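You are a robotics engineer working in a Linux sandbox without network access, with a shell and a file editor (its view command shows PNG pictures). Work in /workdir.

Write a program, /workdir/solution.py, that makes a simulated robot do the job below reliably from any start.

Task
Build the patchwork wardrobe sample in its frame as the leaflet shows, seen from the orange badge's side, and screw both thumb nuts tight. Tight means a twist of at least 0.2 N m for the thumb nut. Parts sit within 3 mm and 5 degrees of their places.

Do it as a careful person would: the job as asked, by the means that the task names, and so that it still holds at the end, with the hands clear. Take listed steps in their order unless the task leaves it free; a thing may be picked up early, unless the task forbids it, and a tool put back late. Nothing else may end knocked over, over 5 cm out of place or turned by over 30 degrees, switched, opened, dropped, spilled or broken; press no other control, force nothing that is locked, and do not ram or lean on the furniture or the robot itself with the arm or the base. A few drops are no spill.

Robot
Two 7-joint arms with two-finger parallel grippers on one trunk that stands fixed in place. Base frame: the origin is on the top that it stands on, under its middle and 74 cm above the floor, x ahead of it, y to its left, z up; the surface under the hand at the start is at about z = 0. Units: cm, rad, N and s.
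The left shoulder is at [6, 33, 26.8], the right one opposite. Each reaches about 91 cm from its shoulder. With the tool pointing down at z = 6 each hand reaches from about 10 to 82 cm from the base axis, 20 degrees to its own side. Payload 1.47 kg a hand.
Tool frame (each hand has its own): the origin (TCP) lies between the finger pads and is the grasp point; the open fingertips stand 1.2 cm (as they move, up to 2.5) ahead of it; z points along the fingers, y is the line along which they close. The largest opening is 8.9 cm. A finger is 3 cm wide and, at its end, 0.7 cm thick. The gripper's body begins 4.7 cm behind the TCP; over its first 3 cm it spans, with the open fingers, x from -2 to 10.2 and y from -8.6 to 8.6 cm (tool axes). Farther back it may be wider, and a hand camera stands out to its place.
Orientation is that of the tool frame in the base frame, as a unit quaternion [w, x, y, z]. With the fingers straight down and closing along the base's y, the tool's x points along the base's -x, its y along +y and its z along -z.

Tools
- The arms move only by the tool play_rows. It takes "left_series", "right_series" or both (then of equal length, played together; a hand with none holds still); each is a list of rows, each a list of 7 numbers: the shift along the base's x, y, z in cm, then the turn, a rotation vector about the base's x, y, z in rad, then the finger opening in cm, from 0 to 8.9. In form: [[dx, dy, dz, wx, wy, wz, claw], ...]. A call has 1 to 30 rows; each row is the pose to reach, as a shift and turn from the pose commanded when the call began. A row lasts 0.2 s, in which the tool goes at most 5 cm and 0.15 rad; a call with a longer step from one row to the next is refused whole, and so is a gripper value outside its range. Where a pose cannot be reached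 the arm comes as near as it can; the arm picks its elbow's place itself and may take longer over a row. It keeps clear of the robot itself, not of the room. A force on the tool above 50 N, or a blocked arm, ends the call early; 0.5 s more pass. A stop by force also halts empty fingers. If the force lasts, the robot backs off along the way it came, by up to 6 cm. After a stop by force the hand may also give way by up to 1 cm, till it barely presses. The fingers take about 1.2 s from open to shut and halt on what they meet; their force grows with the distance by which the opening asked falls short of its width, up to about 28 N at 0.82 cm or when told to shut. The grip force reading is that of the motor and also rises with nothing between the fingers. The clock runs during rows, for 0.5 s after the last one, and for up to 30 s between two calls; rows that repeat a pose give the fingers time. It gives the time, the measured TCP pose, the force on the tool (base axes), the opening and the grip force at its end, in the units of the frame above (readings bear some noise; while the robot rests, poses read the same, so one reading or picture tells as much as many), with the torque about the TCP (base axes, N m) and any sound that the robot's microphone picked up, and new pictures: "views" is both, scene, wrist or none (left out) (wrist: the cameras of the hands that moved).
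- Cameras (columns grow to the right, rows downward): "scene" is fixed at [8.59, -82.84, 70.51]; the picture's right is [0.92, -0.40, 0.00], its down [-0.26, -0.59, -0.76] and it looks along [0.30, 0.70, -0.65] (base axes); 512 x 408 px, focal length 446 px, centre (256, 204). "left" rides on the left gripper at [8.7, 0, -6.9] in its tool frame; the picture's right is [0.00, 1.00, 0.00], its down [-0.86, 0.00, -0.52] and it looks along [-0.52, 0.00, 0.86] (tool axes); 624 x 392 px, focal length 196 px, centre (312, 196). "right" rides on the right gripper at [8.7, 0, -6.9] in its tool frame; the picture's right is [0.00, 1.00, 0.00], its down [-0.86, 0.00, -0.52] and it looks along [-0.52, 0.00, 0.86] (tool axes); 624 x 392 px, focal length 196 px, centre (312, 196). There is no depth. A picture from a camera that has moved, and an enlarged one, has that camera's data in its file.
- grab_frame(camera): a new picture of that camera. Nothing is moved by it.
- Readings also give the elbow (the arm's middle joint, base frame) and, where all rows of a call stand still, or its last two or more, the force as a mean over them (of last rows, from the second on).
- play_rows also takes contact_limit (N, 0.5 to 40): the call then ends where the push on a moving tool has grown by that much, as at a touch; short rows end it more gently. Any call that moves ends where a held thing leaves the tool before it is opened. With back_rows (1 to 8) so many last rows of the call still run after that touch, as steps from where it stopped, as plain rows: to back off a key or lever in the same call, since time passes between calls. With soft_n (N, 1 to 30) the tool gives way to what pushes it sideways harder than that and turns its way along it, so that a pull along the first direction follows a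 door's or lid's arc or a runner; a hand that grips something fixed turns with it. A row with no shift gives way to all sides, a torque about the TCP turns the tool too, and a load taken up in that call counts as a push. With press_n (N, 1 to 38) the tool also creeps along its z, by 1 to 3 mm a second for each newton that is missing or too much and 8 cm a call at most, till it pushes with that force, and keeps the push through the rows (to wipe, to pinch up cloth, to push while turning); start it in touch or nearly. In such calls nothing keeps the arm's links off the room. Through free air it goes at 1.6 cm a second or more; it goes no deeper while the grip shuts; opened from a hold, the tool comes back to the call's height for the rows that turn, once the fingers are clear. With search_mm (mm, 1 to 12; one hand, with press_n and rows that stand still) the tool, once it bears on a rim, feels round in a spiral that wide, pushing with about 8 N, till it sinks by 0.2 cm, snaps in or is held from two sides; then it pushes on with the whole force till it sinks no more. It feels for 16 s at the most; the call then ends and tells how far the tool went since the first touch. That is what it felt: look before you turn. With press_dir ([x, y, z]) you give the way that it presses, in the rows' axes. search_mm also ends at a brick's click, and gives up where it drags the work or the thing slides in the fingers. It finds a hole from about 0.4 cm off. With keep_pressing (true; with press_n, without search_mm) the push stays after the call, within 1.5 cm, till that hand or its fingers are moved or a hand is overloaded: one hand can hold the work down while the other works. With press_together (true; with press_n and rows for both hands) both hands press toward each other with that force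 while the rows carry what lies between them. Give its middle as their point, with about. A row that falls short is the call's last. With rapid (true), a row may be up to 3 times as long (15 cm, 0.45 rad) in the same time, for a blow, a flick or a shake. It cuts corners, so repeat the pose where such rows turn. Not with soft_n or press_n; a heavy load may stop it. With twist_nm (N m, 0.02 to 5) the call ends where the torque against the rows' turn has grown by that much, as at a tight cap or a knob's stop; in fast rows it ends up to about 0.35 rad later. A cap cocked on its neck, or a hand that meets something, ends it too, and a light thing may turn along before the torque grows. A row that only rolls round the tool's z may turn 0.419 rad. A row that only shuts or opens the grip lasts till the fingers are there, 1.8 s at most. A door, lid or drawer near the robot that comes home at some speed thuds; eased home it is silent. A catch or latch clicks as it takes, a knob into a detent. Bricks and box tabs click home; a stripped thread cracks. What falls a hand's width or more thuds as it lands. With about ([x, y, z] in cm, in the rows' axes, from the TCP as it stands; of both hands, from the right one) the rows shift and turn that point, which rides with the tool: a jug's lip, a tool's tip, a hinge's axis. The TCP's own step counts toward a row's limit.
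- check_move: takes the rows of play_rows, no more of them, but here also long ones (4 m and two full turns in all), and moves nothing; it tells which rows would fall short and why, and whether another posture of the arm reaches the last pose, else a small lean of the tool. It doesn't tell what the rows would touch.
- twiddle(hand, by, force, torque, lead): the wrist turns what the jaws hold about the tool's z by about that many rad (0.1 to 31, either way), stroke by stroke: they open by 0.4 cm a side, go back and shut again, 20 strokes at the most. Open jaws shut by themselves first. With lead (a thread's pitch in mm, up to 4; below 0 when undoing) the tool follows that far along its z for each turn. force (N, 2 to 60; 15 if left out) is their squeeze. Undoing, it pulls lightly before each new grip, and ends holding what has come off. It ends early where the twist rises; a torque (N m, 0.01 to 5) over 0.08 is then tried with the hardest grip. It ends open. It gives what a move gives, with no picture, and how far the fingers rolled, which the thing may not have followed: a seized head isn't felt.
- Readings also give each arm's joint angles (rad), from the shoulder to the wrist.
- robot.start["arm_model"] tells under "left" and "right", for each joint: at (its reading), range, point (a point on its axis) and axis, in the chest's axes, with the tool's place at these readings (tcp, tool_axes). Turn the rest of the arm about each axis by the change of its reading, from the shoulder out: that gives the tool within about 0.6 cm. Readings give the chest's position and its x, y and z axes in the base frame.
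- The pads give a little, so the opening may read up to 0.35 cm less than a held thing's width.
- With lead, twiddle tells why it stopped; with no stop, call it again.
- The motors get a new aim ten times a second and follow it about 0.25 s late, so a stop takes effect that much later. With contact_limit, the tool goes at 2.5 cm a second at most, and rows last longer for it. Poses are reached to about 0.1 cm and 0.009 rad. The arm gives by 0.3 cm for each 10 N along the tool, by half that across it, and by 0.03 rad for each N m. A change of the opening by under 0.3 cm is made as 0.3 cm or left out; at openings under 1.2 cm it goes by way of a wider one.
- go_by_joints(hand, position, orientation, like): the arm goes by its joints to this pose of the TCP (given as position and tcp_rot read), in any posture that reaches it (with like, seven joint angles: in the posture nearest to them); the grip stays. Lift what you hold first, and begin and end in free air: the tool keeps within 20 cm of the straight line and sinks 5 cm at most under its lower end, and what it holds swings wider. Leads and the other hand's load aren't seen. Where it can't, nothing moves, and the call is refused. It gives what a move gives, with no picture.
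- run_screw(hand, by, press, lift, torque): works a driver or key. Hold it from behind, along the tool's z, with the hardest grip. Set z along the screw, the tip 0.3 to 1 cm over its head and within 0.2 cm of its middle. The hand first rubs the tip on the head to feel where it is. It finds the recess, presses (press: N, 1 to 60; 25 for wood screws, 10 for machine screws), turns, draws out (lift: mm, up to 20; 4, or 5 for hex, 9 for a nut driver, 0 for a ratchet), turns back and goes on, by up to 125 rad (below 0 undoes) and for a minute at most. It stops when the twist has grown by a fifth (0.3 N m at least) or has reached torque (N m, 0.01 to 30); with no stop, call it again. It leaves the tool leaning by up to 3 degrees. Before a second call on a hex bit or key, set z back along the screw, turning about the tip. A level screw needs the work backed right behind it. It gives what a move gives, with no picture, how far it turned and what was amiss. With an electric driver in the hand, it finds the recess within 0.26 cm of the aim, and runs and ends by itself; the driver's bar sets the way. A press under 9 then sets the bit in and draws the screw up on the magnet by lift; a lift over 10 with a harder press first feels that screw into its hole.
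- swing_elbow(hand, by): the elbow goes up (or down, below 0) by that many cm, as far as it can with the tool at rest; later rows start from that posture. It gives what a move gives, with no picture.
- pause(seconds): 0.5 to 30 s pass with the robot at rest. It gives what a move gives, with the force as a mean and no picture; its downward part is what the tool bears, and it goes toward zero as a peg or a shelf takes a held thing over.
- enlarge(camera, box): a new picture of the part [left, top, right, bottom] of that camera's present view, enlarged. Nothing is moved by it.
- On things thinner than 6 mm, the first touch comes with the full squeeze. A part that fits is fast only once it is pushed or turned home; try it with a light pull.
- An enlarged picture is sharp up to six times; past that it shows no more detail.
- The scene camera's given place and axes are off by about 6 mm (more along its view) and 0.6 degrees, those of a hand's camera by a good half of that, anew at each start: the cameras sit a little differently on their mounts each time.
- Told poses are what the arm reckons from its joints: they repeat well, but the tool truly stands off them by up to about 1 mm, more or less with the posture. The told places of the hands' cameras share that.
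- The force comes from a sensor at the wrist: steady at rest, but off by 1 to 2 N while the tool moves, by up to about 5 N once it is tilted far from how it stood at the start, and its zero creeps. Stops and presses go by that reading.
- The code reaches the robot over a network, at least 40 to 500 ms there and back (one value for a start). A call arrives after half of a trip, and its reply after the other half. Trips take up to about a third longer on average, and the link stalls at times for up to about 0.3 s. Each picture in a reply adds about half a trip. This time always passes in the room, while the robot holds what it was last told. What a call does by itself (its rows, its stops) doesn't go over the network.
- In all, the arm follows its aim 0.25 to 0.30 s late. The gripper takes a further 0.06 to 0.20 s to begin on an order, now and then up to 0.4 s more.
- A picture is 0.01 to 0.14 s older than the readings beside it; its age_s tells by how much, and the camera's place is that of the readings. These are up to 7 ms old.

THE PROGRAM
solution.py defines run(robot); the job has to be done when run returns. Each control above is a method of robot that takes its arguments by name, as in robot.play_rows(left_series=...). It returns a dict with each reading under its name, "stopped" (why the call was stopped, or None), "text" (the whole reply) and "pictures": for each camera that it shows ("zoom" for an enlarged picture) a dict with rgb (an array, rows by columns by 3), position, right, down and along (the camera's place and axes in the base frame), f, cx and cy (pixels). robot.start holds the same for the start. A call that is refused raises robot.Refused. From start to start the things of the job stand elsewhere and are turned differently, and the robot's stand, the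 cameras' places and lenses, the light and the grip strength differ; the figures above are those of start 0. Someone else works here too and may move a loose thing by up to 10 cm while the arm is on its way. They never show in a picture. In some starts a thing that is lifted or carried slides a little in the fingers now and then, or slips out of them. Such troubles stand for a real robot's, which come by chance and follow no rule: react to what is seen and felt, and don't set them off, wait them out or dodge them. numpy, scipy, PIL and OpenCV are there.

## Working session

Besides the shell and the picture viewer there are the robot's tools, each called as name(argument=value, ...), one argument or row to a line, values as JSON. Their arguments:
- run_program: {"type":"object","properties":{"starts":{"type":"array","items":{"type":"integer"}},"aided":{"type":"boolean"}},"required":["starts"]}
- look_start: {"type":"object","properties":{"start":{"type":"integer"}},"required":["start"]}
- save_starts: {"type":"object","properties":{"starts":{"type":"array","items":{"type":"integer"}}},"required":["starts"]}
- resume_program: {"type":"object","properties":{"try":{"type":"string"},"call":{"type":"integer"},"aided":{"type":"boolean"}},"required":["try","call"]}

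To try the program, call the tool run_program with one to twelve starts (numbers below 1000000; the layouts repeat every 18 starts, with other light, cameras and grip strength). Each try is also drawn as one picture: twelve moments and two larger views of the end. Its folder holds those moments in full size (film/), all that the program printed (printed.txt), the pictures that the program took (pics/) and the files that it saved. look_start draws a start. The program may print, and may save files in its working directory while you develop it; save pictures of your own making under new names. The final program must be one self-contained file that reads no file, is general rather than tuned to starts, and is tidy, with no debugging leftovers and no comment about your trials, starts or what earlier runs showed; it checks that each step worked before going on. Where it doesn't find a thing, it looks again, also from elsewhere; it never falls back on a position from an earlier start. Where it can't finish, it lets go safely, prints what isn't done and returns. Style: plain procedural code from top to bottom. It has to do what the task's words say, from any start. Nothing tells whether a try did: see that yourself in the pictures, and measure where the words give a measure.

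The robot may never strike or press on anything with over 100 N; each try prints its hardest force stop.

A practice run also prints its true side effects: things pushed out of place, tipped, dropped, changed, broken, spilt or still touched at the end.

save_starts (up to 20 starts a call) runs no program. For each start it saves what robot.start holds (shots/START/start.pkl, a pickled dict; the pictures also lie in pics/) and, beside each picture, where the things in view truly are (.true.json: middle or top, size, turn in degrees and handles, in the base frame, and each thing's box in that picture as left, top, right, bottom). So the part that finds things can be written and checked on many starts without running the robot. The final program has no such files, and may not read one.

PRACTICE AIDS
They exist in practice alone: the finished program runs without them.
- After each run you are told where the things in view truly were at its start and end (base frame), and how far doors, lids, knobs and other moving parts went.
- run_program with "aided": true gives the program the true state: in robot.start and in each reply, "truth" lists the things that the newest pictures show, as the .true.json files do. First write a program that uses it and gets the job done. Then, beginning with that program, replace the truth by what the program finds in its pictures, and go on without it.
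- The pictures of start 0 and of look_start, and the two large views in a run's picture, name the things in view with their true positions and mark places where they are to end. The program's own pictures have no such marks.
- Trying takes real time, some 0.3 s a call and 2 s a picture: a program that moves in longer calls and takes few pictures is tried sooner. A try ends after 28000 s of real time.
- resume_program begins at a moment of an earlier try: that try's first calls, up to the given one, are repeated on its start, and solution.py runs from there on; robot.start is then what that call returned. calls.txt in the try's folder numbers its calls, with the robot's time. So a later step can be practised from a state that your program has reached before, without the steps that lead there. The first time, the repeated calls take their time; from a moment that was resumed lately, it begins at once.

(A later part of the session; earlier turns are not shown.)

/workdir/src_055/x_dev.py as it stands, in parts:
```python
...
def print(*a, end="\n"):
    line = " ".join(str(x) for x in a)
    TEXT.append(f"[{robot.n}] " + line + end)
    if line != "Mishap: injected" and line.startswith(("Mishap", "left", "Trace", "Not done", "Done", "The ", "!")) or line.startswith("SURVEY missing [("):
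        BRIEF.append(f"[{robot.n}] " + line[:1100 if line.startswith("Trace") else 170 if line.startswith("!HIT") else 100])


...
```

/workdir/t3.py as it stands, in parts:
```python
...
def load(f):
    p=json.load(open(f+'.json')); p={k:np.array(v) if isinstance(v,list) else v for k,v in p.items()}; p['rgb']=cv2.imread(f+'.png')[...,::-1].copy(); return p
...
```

View /tmp/a.png

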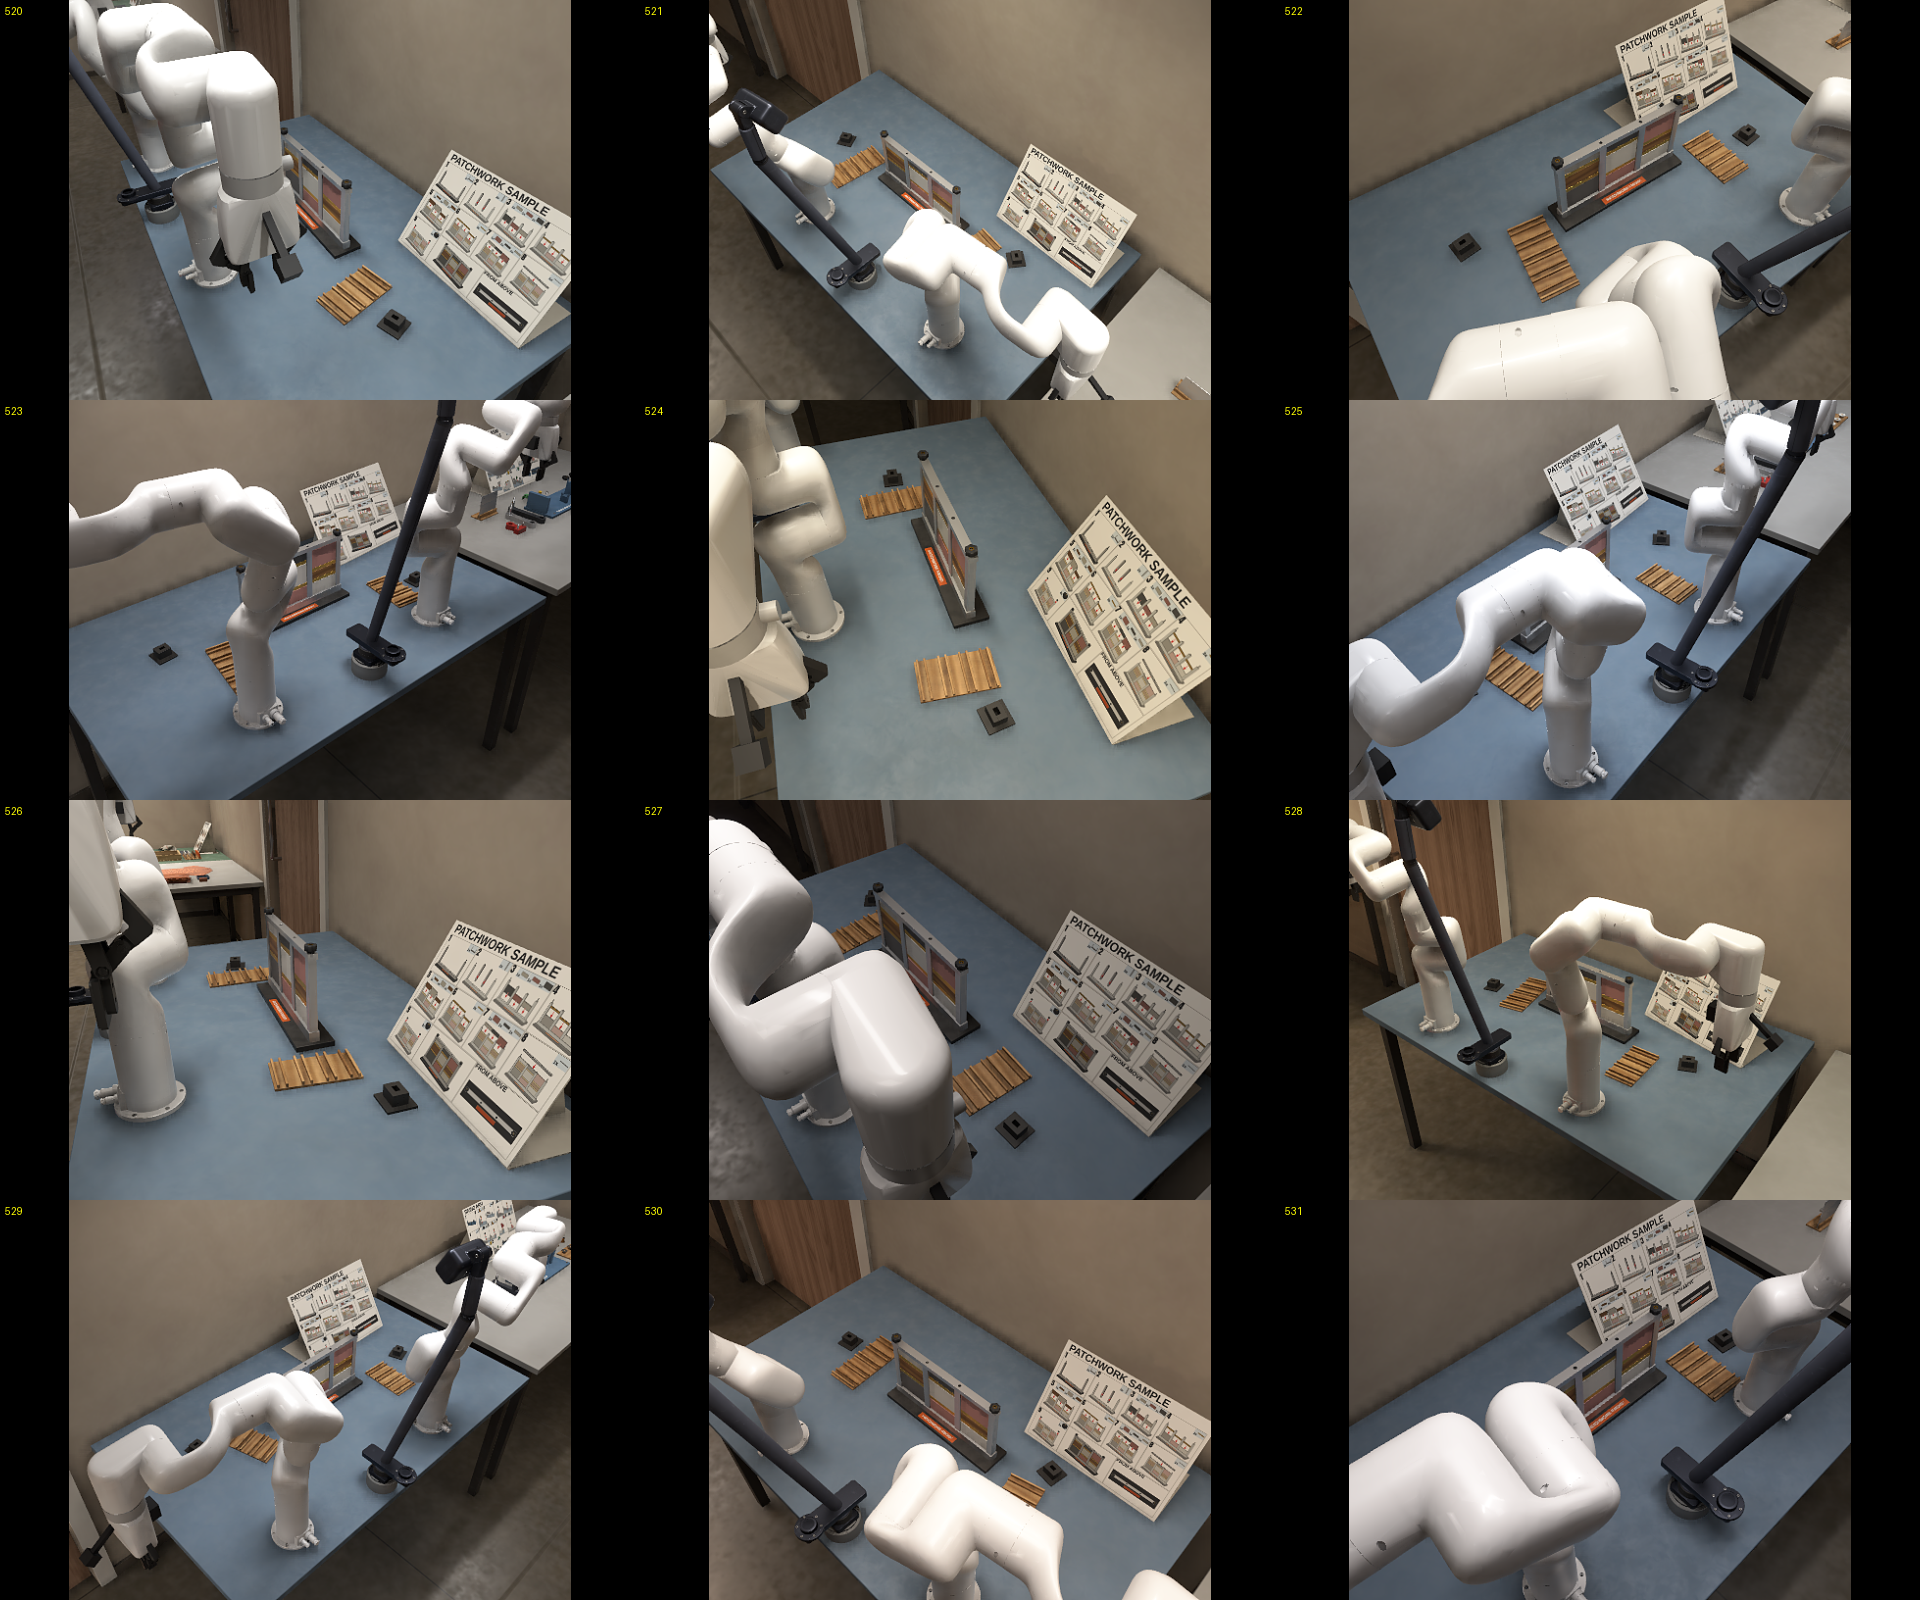

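```bash
cd /workdir && python3 - <<'E'
from PIL import Image, ImageDraw
import glob
M=Image.new('RGB',(4*480,3*400))
for r,s in enumerate((525,528,529)):
    f=sorted(x for x in glob.glob(f'runs/055_start{s}/film/*.png') if x.split('/')[-1][:2] in ('07','08','09','10'))
    for c,x in enumerate(f):
        im=Image.open(x).convert('RGB').crop((260,60,500,260)).resize((480,400),Image.LANCZOS) if s!=525 else Image.open(x).convert('RGB').crop((160,70,400,270)).resize((480,400),Image.LANCZOS)
        ImageDraw.Draw(im).text((5,5),f"{s} {x.split('/')[-1]}",fill=(255,255,0)); M.paste(im,(c*480,r*400))
M.save('/tmp/a.png')
E
```

```text
(no output)
```

View /tmp/a.png

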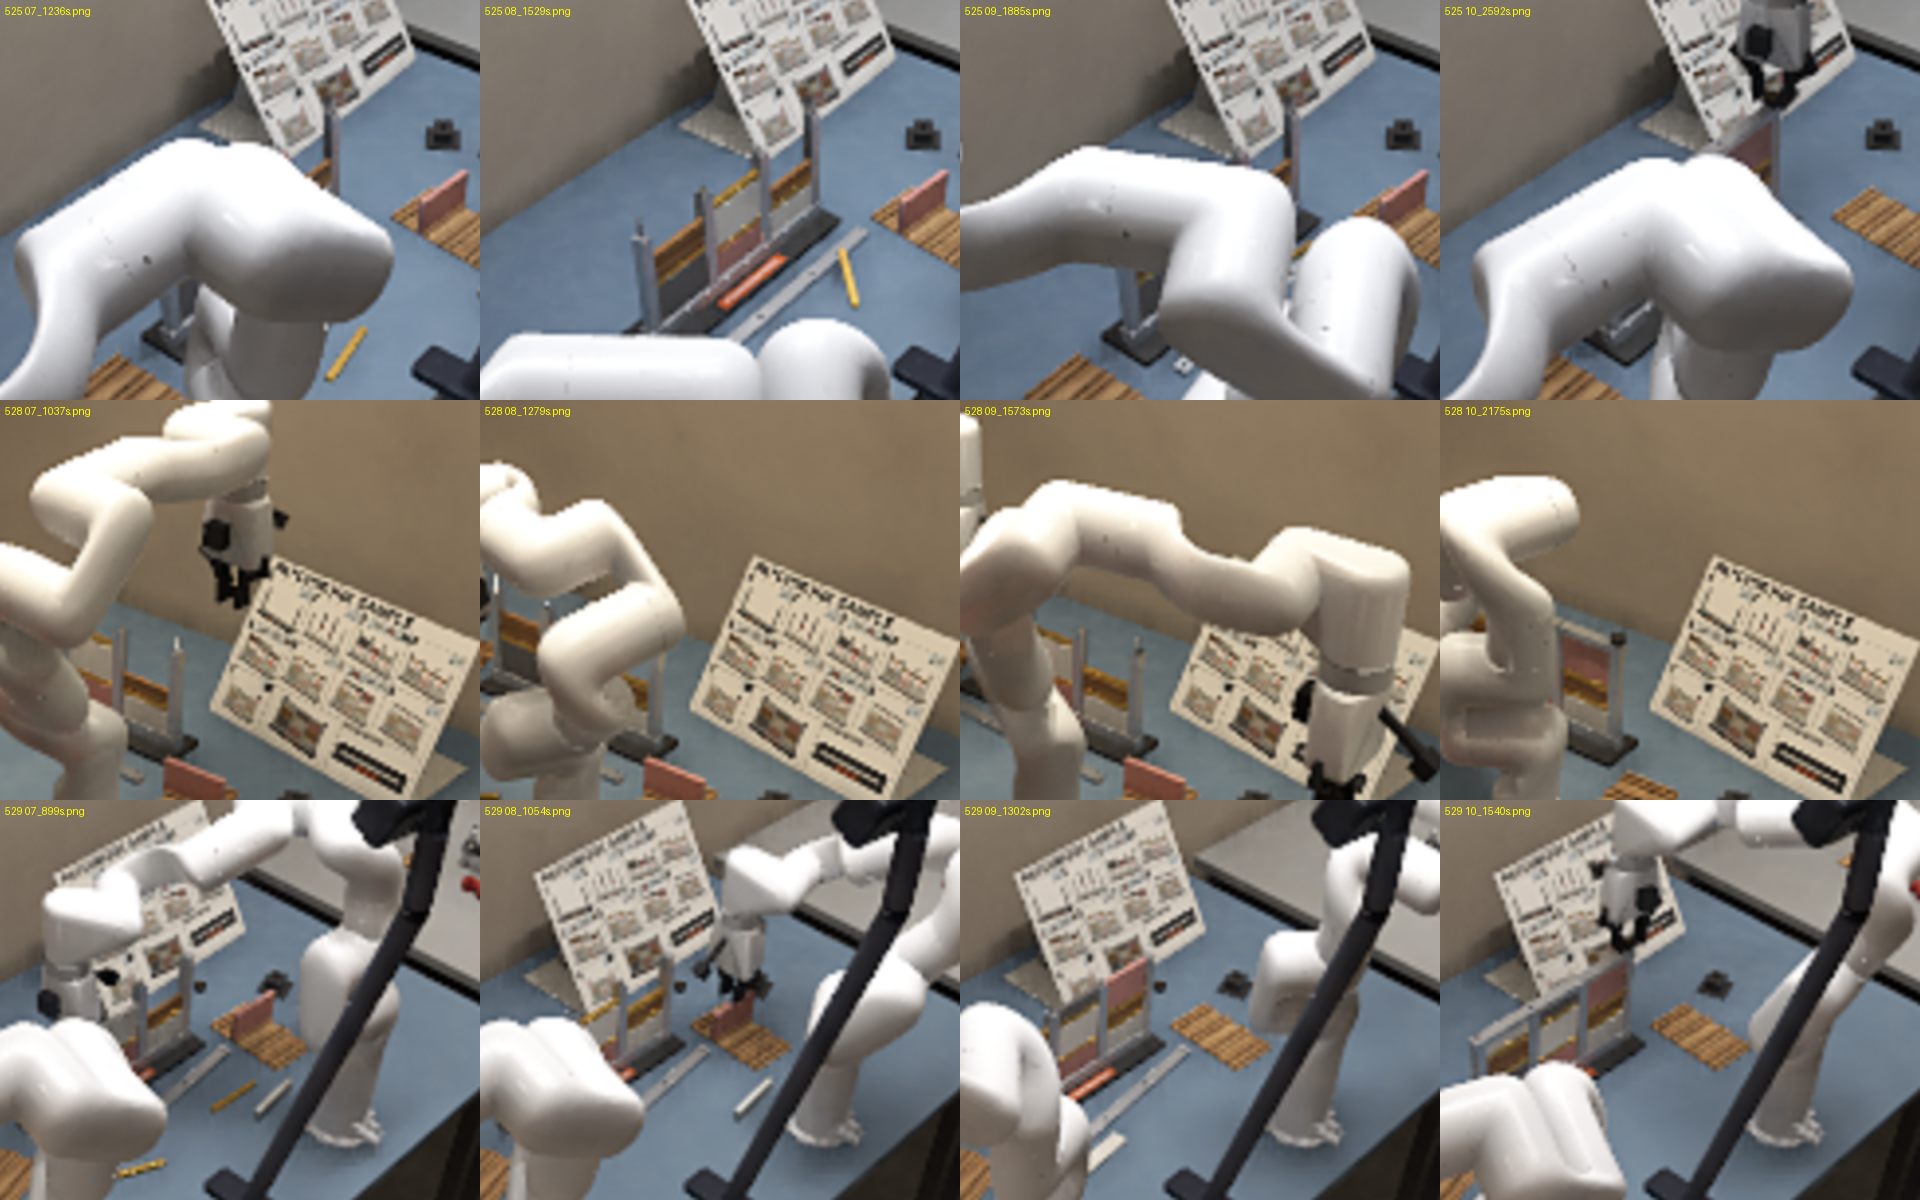

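```bash
cd /workdir && grep -c "left the tool" runs/055_*/printed.txt | tr '\n' ' '; echo; cat runs/055_*/printed.txt | sed 's/.*left the tool.*/SLIP/; s/\[.*\]//' | sort | uniq -c; ls runs/055_start531/film; awk '{print $4}' runs/055_start531/calls.txt | uniq -c | tail -5; ls runs/055_start531/pics | grep -c png; python3 - <<'E'
import glob, json, numpy as np
fs=sorted([f for f in glob.glob('runs/055_start531/pics/*.json') if 'true' not in f],key=lambda f:int(f.split('/')[-1].split('_')[0]))
last=None
for f in fs[-1000:]:
    j=json.load(open(f))
    if j['f']>600:
        p=np.array(j['position']); a=np.array(j['along'])+np.array(j['right'])*(312-j['cx'])/j['f']+np.array(j['down'])*(196-j['cy'])/j['f']
        t=(p+a*(0.8-p[2])/a[2])[:2]
        if p[2]>35 and (last is None or np.linalg.norm(t-last)>3): print(f.split('/')[-1].split('_')[0],t.round().astype(int).tolist(),end='; ')
        if p[2]>35: last=t
E
```

```text
runs/055_start520/printed.txt:0 runs/055_start521/printed.txt:6 runs/055_start522/printed.txt:0 runs/055_start523/printed.txt:0 runs/055_start524/printed.txt:0 runs/055_start525/printed.txt:4 runs/055_start526/printed.txt:0 runs/055_start527/printed.txt:0 runs/055_start528/printed.txt:1 runs/055_start529/printed.txt:2 runs/055_start530/printed.txt:0 runs/055_start531/printed.txt:8 
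     12 Done: the wardrobe is built and both nuts are tight.
      1 Mishap: the fingers did not get down to the strip
      1 Mishap: the left hand did not get to : the arm fell short
      5 Mishap: the nut lies out of the fingers' reach
      1 Mishap: the right hand did not get to : the arm fell short
      7 Mishap: the strip is not where it was seen
     21 SLIP
00_0s.png
01_79s.png
02_192s.png
03_471s.png
04_821s.png
05_1133s.png
06_1556s.png
07_2136s.png
08_2776s.png
09_3431s.png
10_4048s.png
11_4637s.png
      3 play_rows
      1 twiddle
      3 play_rows
      1 twiddle
      3 play_rows
844
075 [30, -1]; 076 [45, -35]; 077 [44, 35]; 080 [30, -2]; 081 [32, -23]; 082 [32, 48]; 084 [29, -1]; 085 [18, -33]; 086 [17, 37]; 089 [29, -1]; 090 [25, -49]; 091 [25, 21]; 096 [29, -2]; 097 [26, -24]; 098 [25, 46]; 100 [29, -2]; 101 [17, -40]; 102 [17, 31]; 105 [30, -1]; 106 [31, -50]; 107 [31, 19]; 109 [30, -2]; 110 [45, -39]; 111 [44, 32]; 148 [20, 5]; 186 [19, -6]; 207 [34, 8]; 236 [34, 1]; 268 [33, -11]; 359 [14, 9]; 469 [34, -4]; 526 [34, 9]; 571 [34, -11]; 683 [2, -9]; 864 [41, 0]; 973 [10, -10]; 1165 [35, 9]; 1195 [34, -10]; 1245 [34, 1]; 1384 [-3, 24]; 1386 [7, 31]; 1387 [24, 26]; 1482 [34, -8]; 1497 [0, 8]; 1935 [5, 0]; 1953 [31, 8]; 1962 [34, 17]; 1973 [32, 2]; 1988 [34, 5]; 1999 [6, 1]; 2018 [29, -34]; 2109 [41, 1]; 2281 [31, 8]; 2292 [58, -6]; 2347 [3, -36]; 2349 [6, -30]; 2350 [23, -26]; 
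```

```bash
cd /workdir && python3 - <<'E'
import glob, json, numpy as np
from PIL import Image, ImageDraw
fs=sorted([f for f in glob.glob('runs/055_start531/pics/*.json') if 'true' not in f],key=lambda f:int(f.split('/')[-1].split('_')[0]))
sel=[]
for f in fs:
    n=int(f.split('/')[-1].split('_')[0]); j=json.load(open(f))
    if n>1480 and j['f']>600: sel.append((n,f,j))
print(len(sel),[s[0] for s in sel], fs[-1])
pick=[sel[i] for i in np.linspace(0,len(sel)-1,20).astype(int)]
M=Image.new('RGB',(5*312,4*196))
for i,(n,f,j) in enumerate(pick):
    im=Image.open(f[:-4]+'png').convert('RGB').resize((312,196)); ImageDraw.Draw(im).text((3,3),str(n),fill=(255,255,0)); M.paste(im,((i%5)*312,(i//5)*196))
M.save('/tmp/a.png')
E
```

```text
77 [1482, 1485, 1488, 1497, 1500, 1571, 1574, 1642, 1652, 1655, 1733, 1743, 1746, 1813, 1823, 1826, 1893, 1903, 1906, 1916, 1919, 1928, 1932, 1935, 1938, 1945, 1948, 1953, 1956, 1959, 1962, 1966, 1969, 1973, 1976, 1982, 1985, 1988, 1991, 1994, 1999, 2002, 2008, 2011, 2018, 2021, 2024, 2027, 2034, 2036, 2109, 2112, 2115, 2118, 2123, 2125, 2194, 2197, 2200, 2203, 2207, 2209, 2281, 2284, 2287, 2292, 2295, 2298, 2301, 2316, 2318, 2326, 2338, 2340, 2347, 2349, 2350] runs/055_start531/pics/2350_zoom.json
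```

View /tmp/a.png

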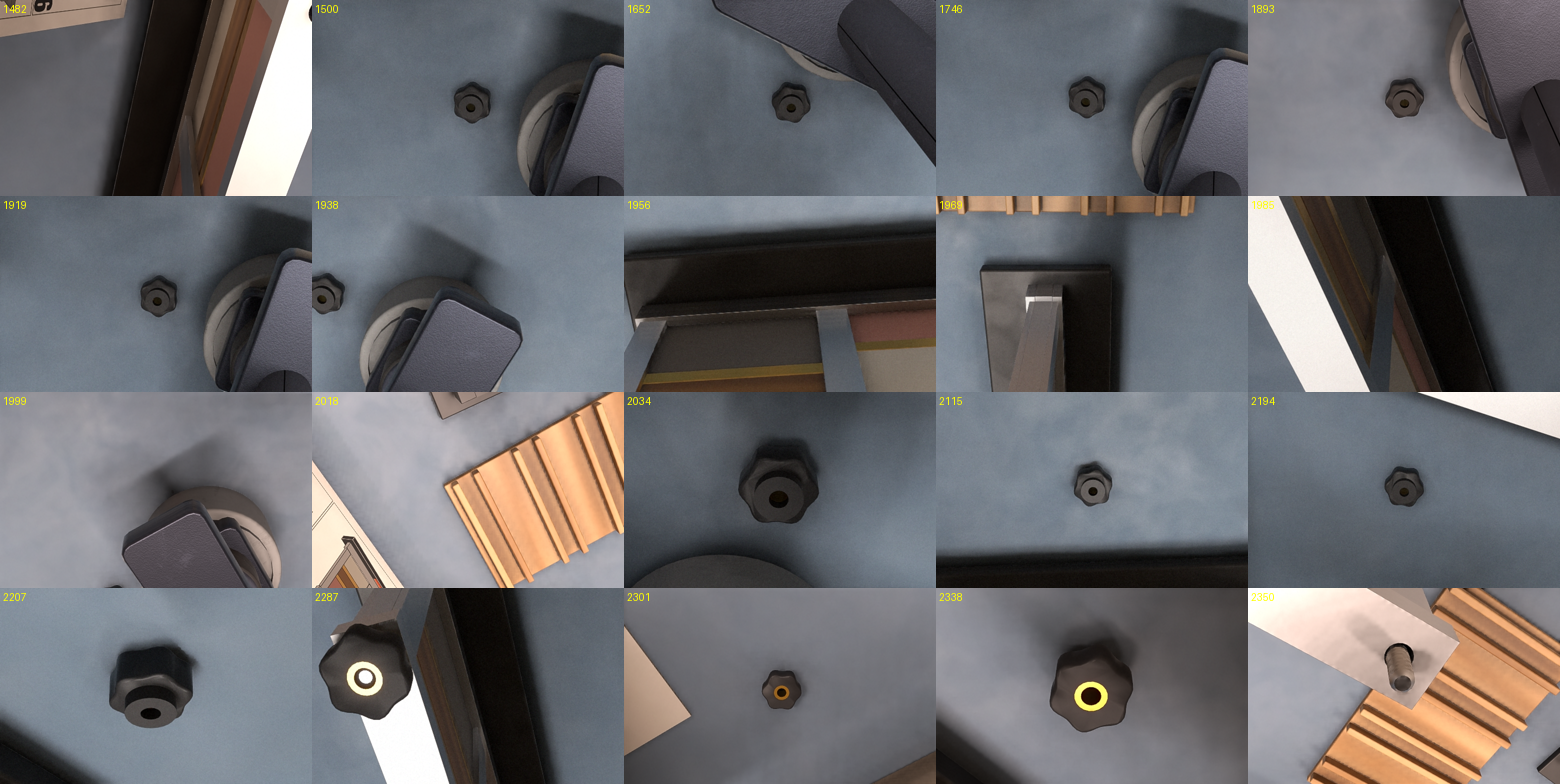

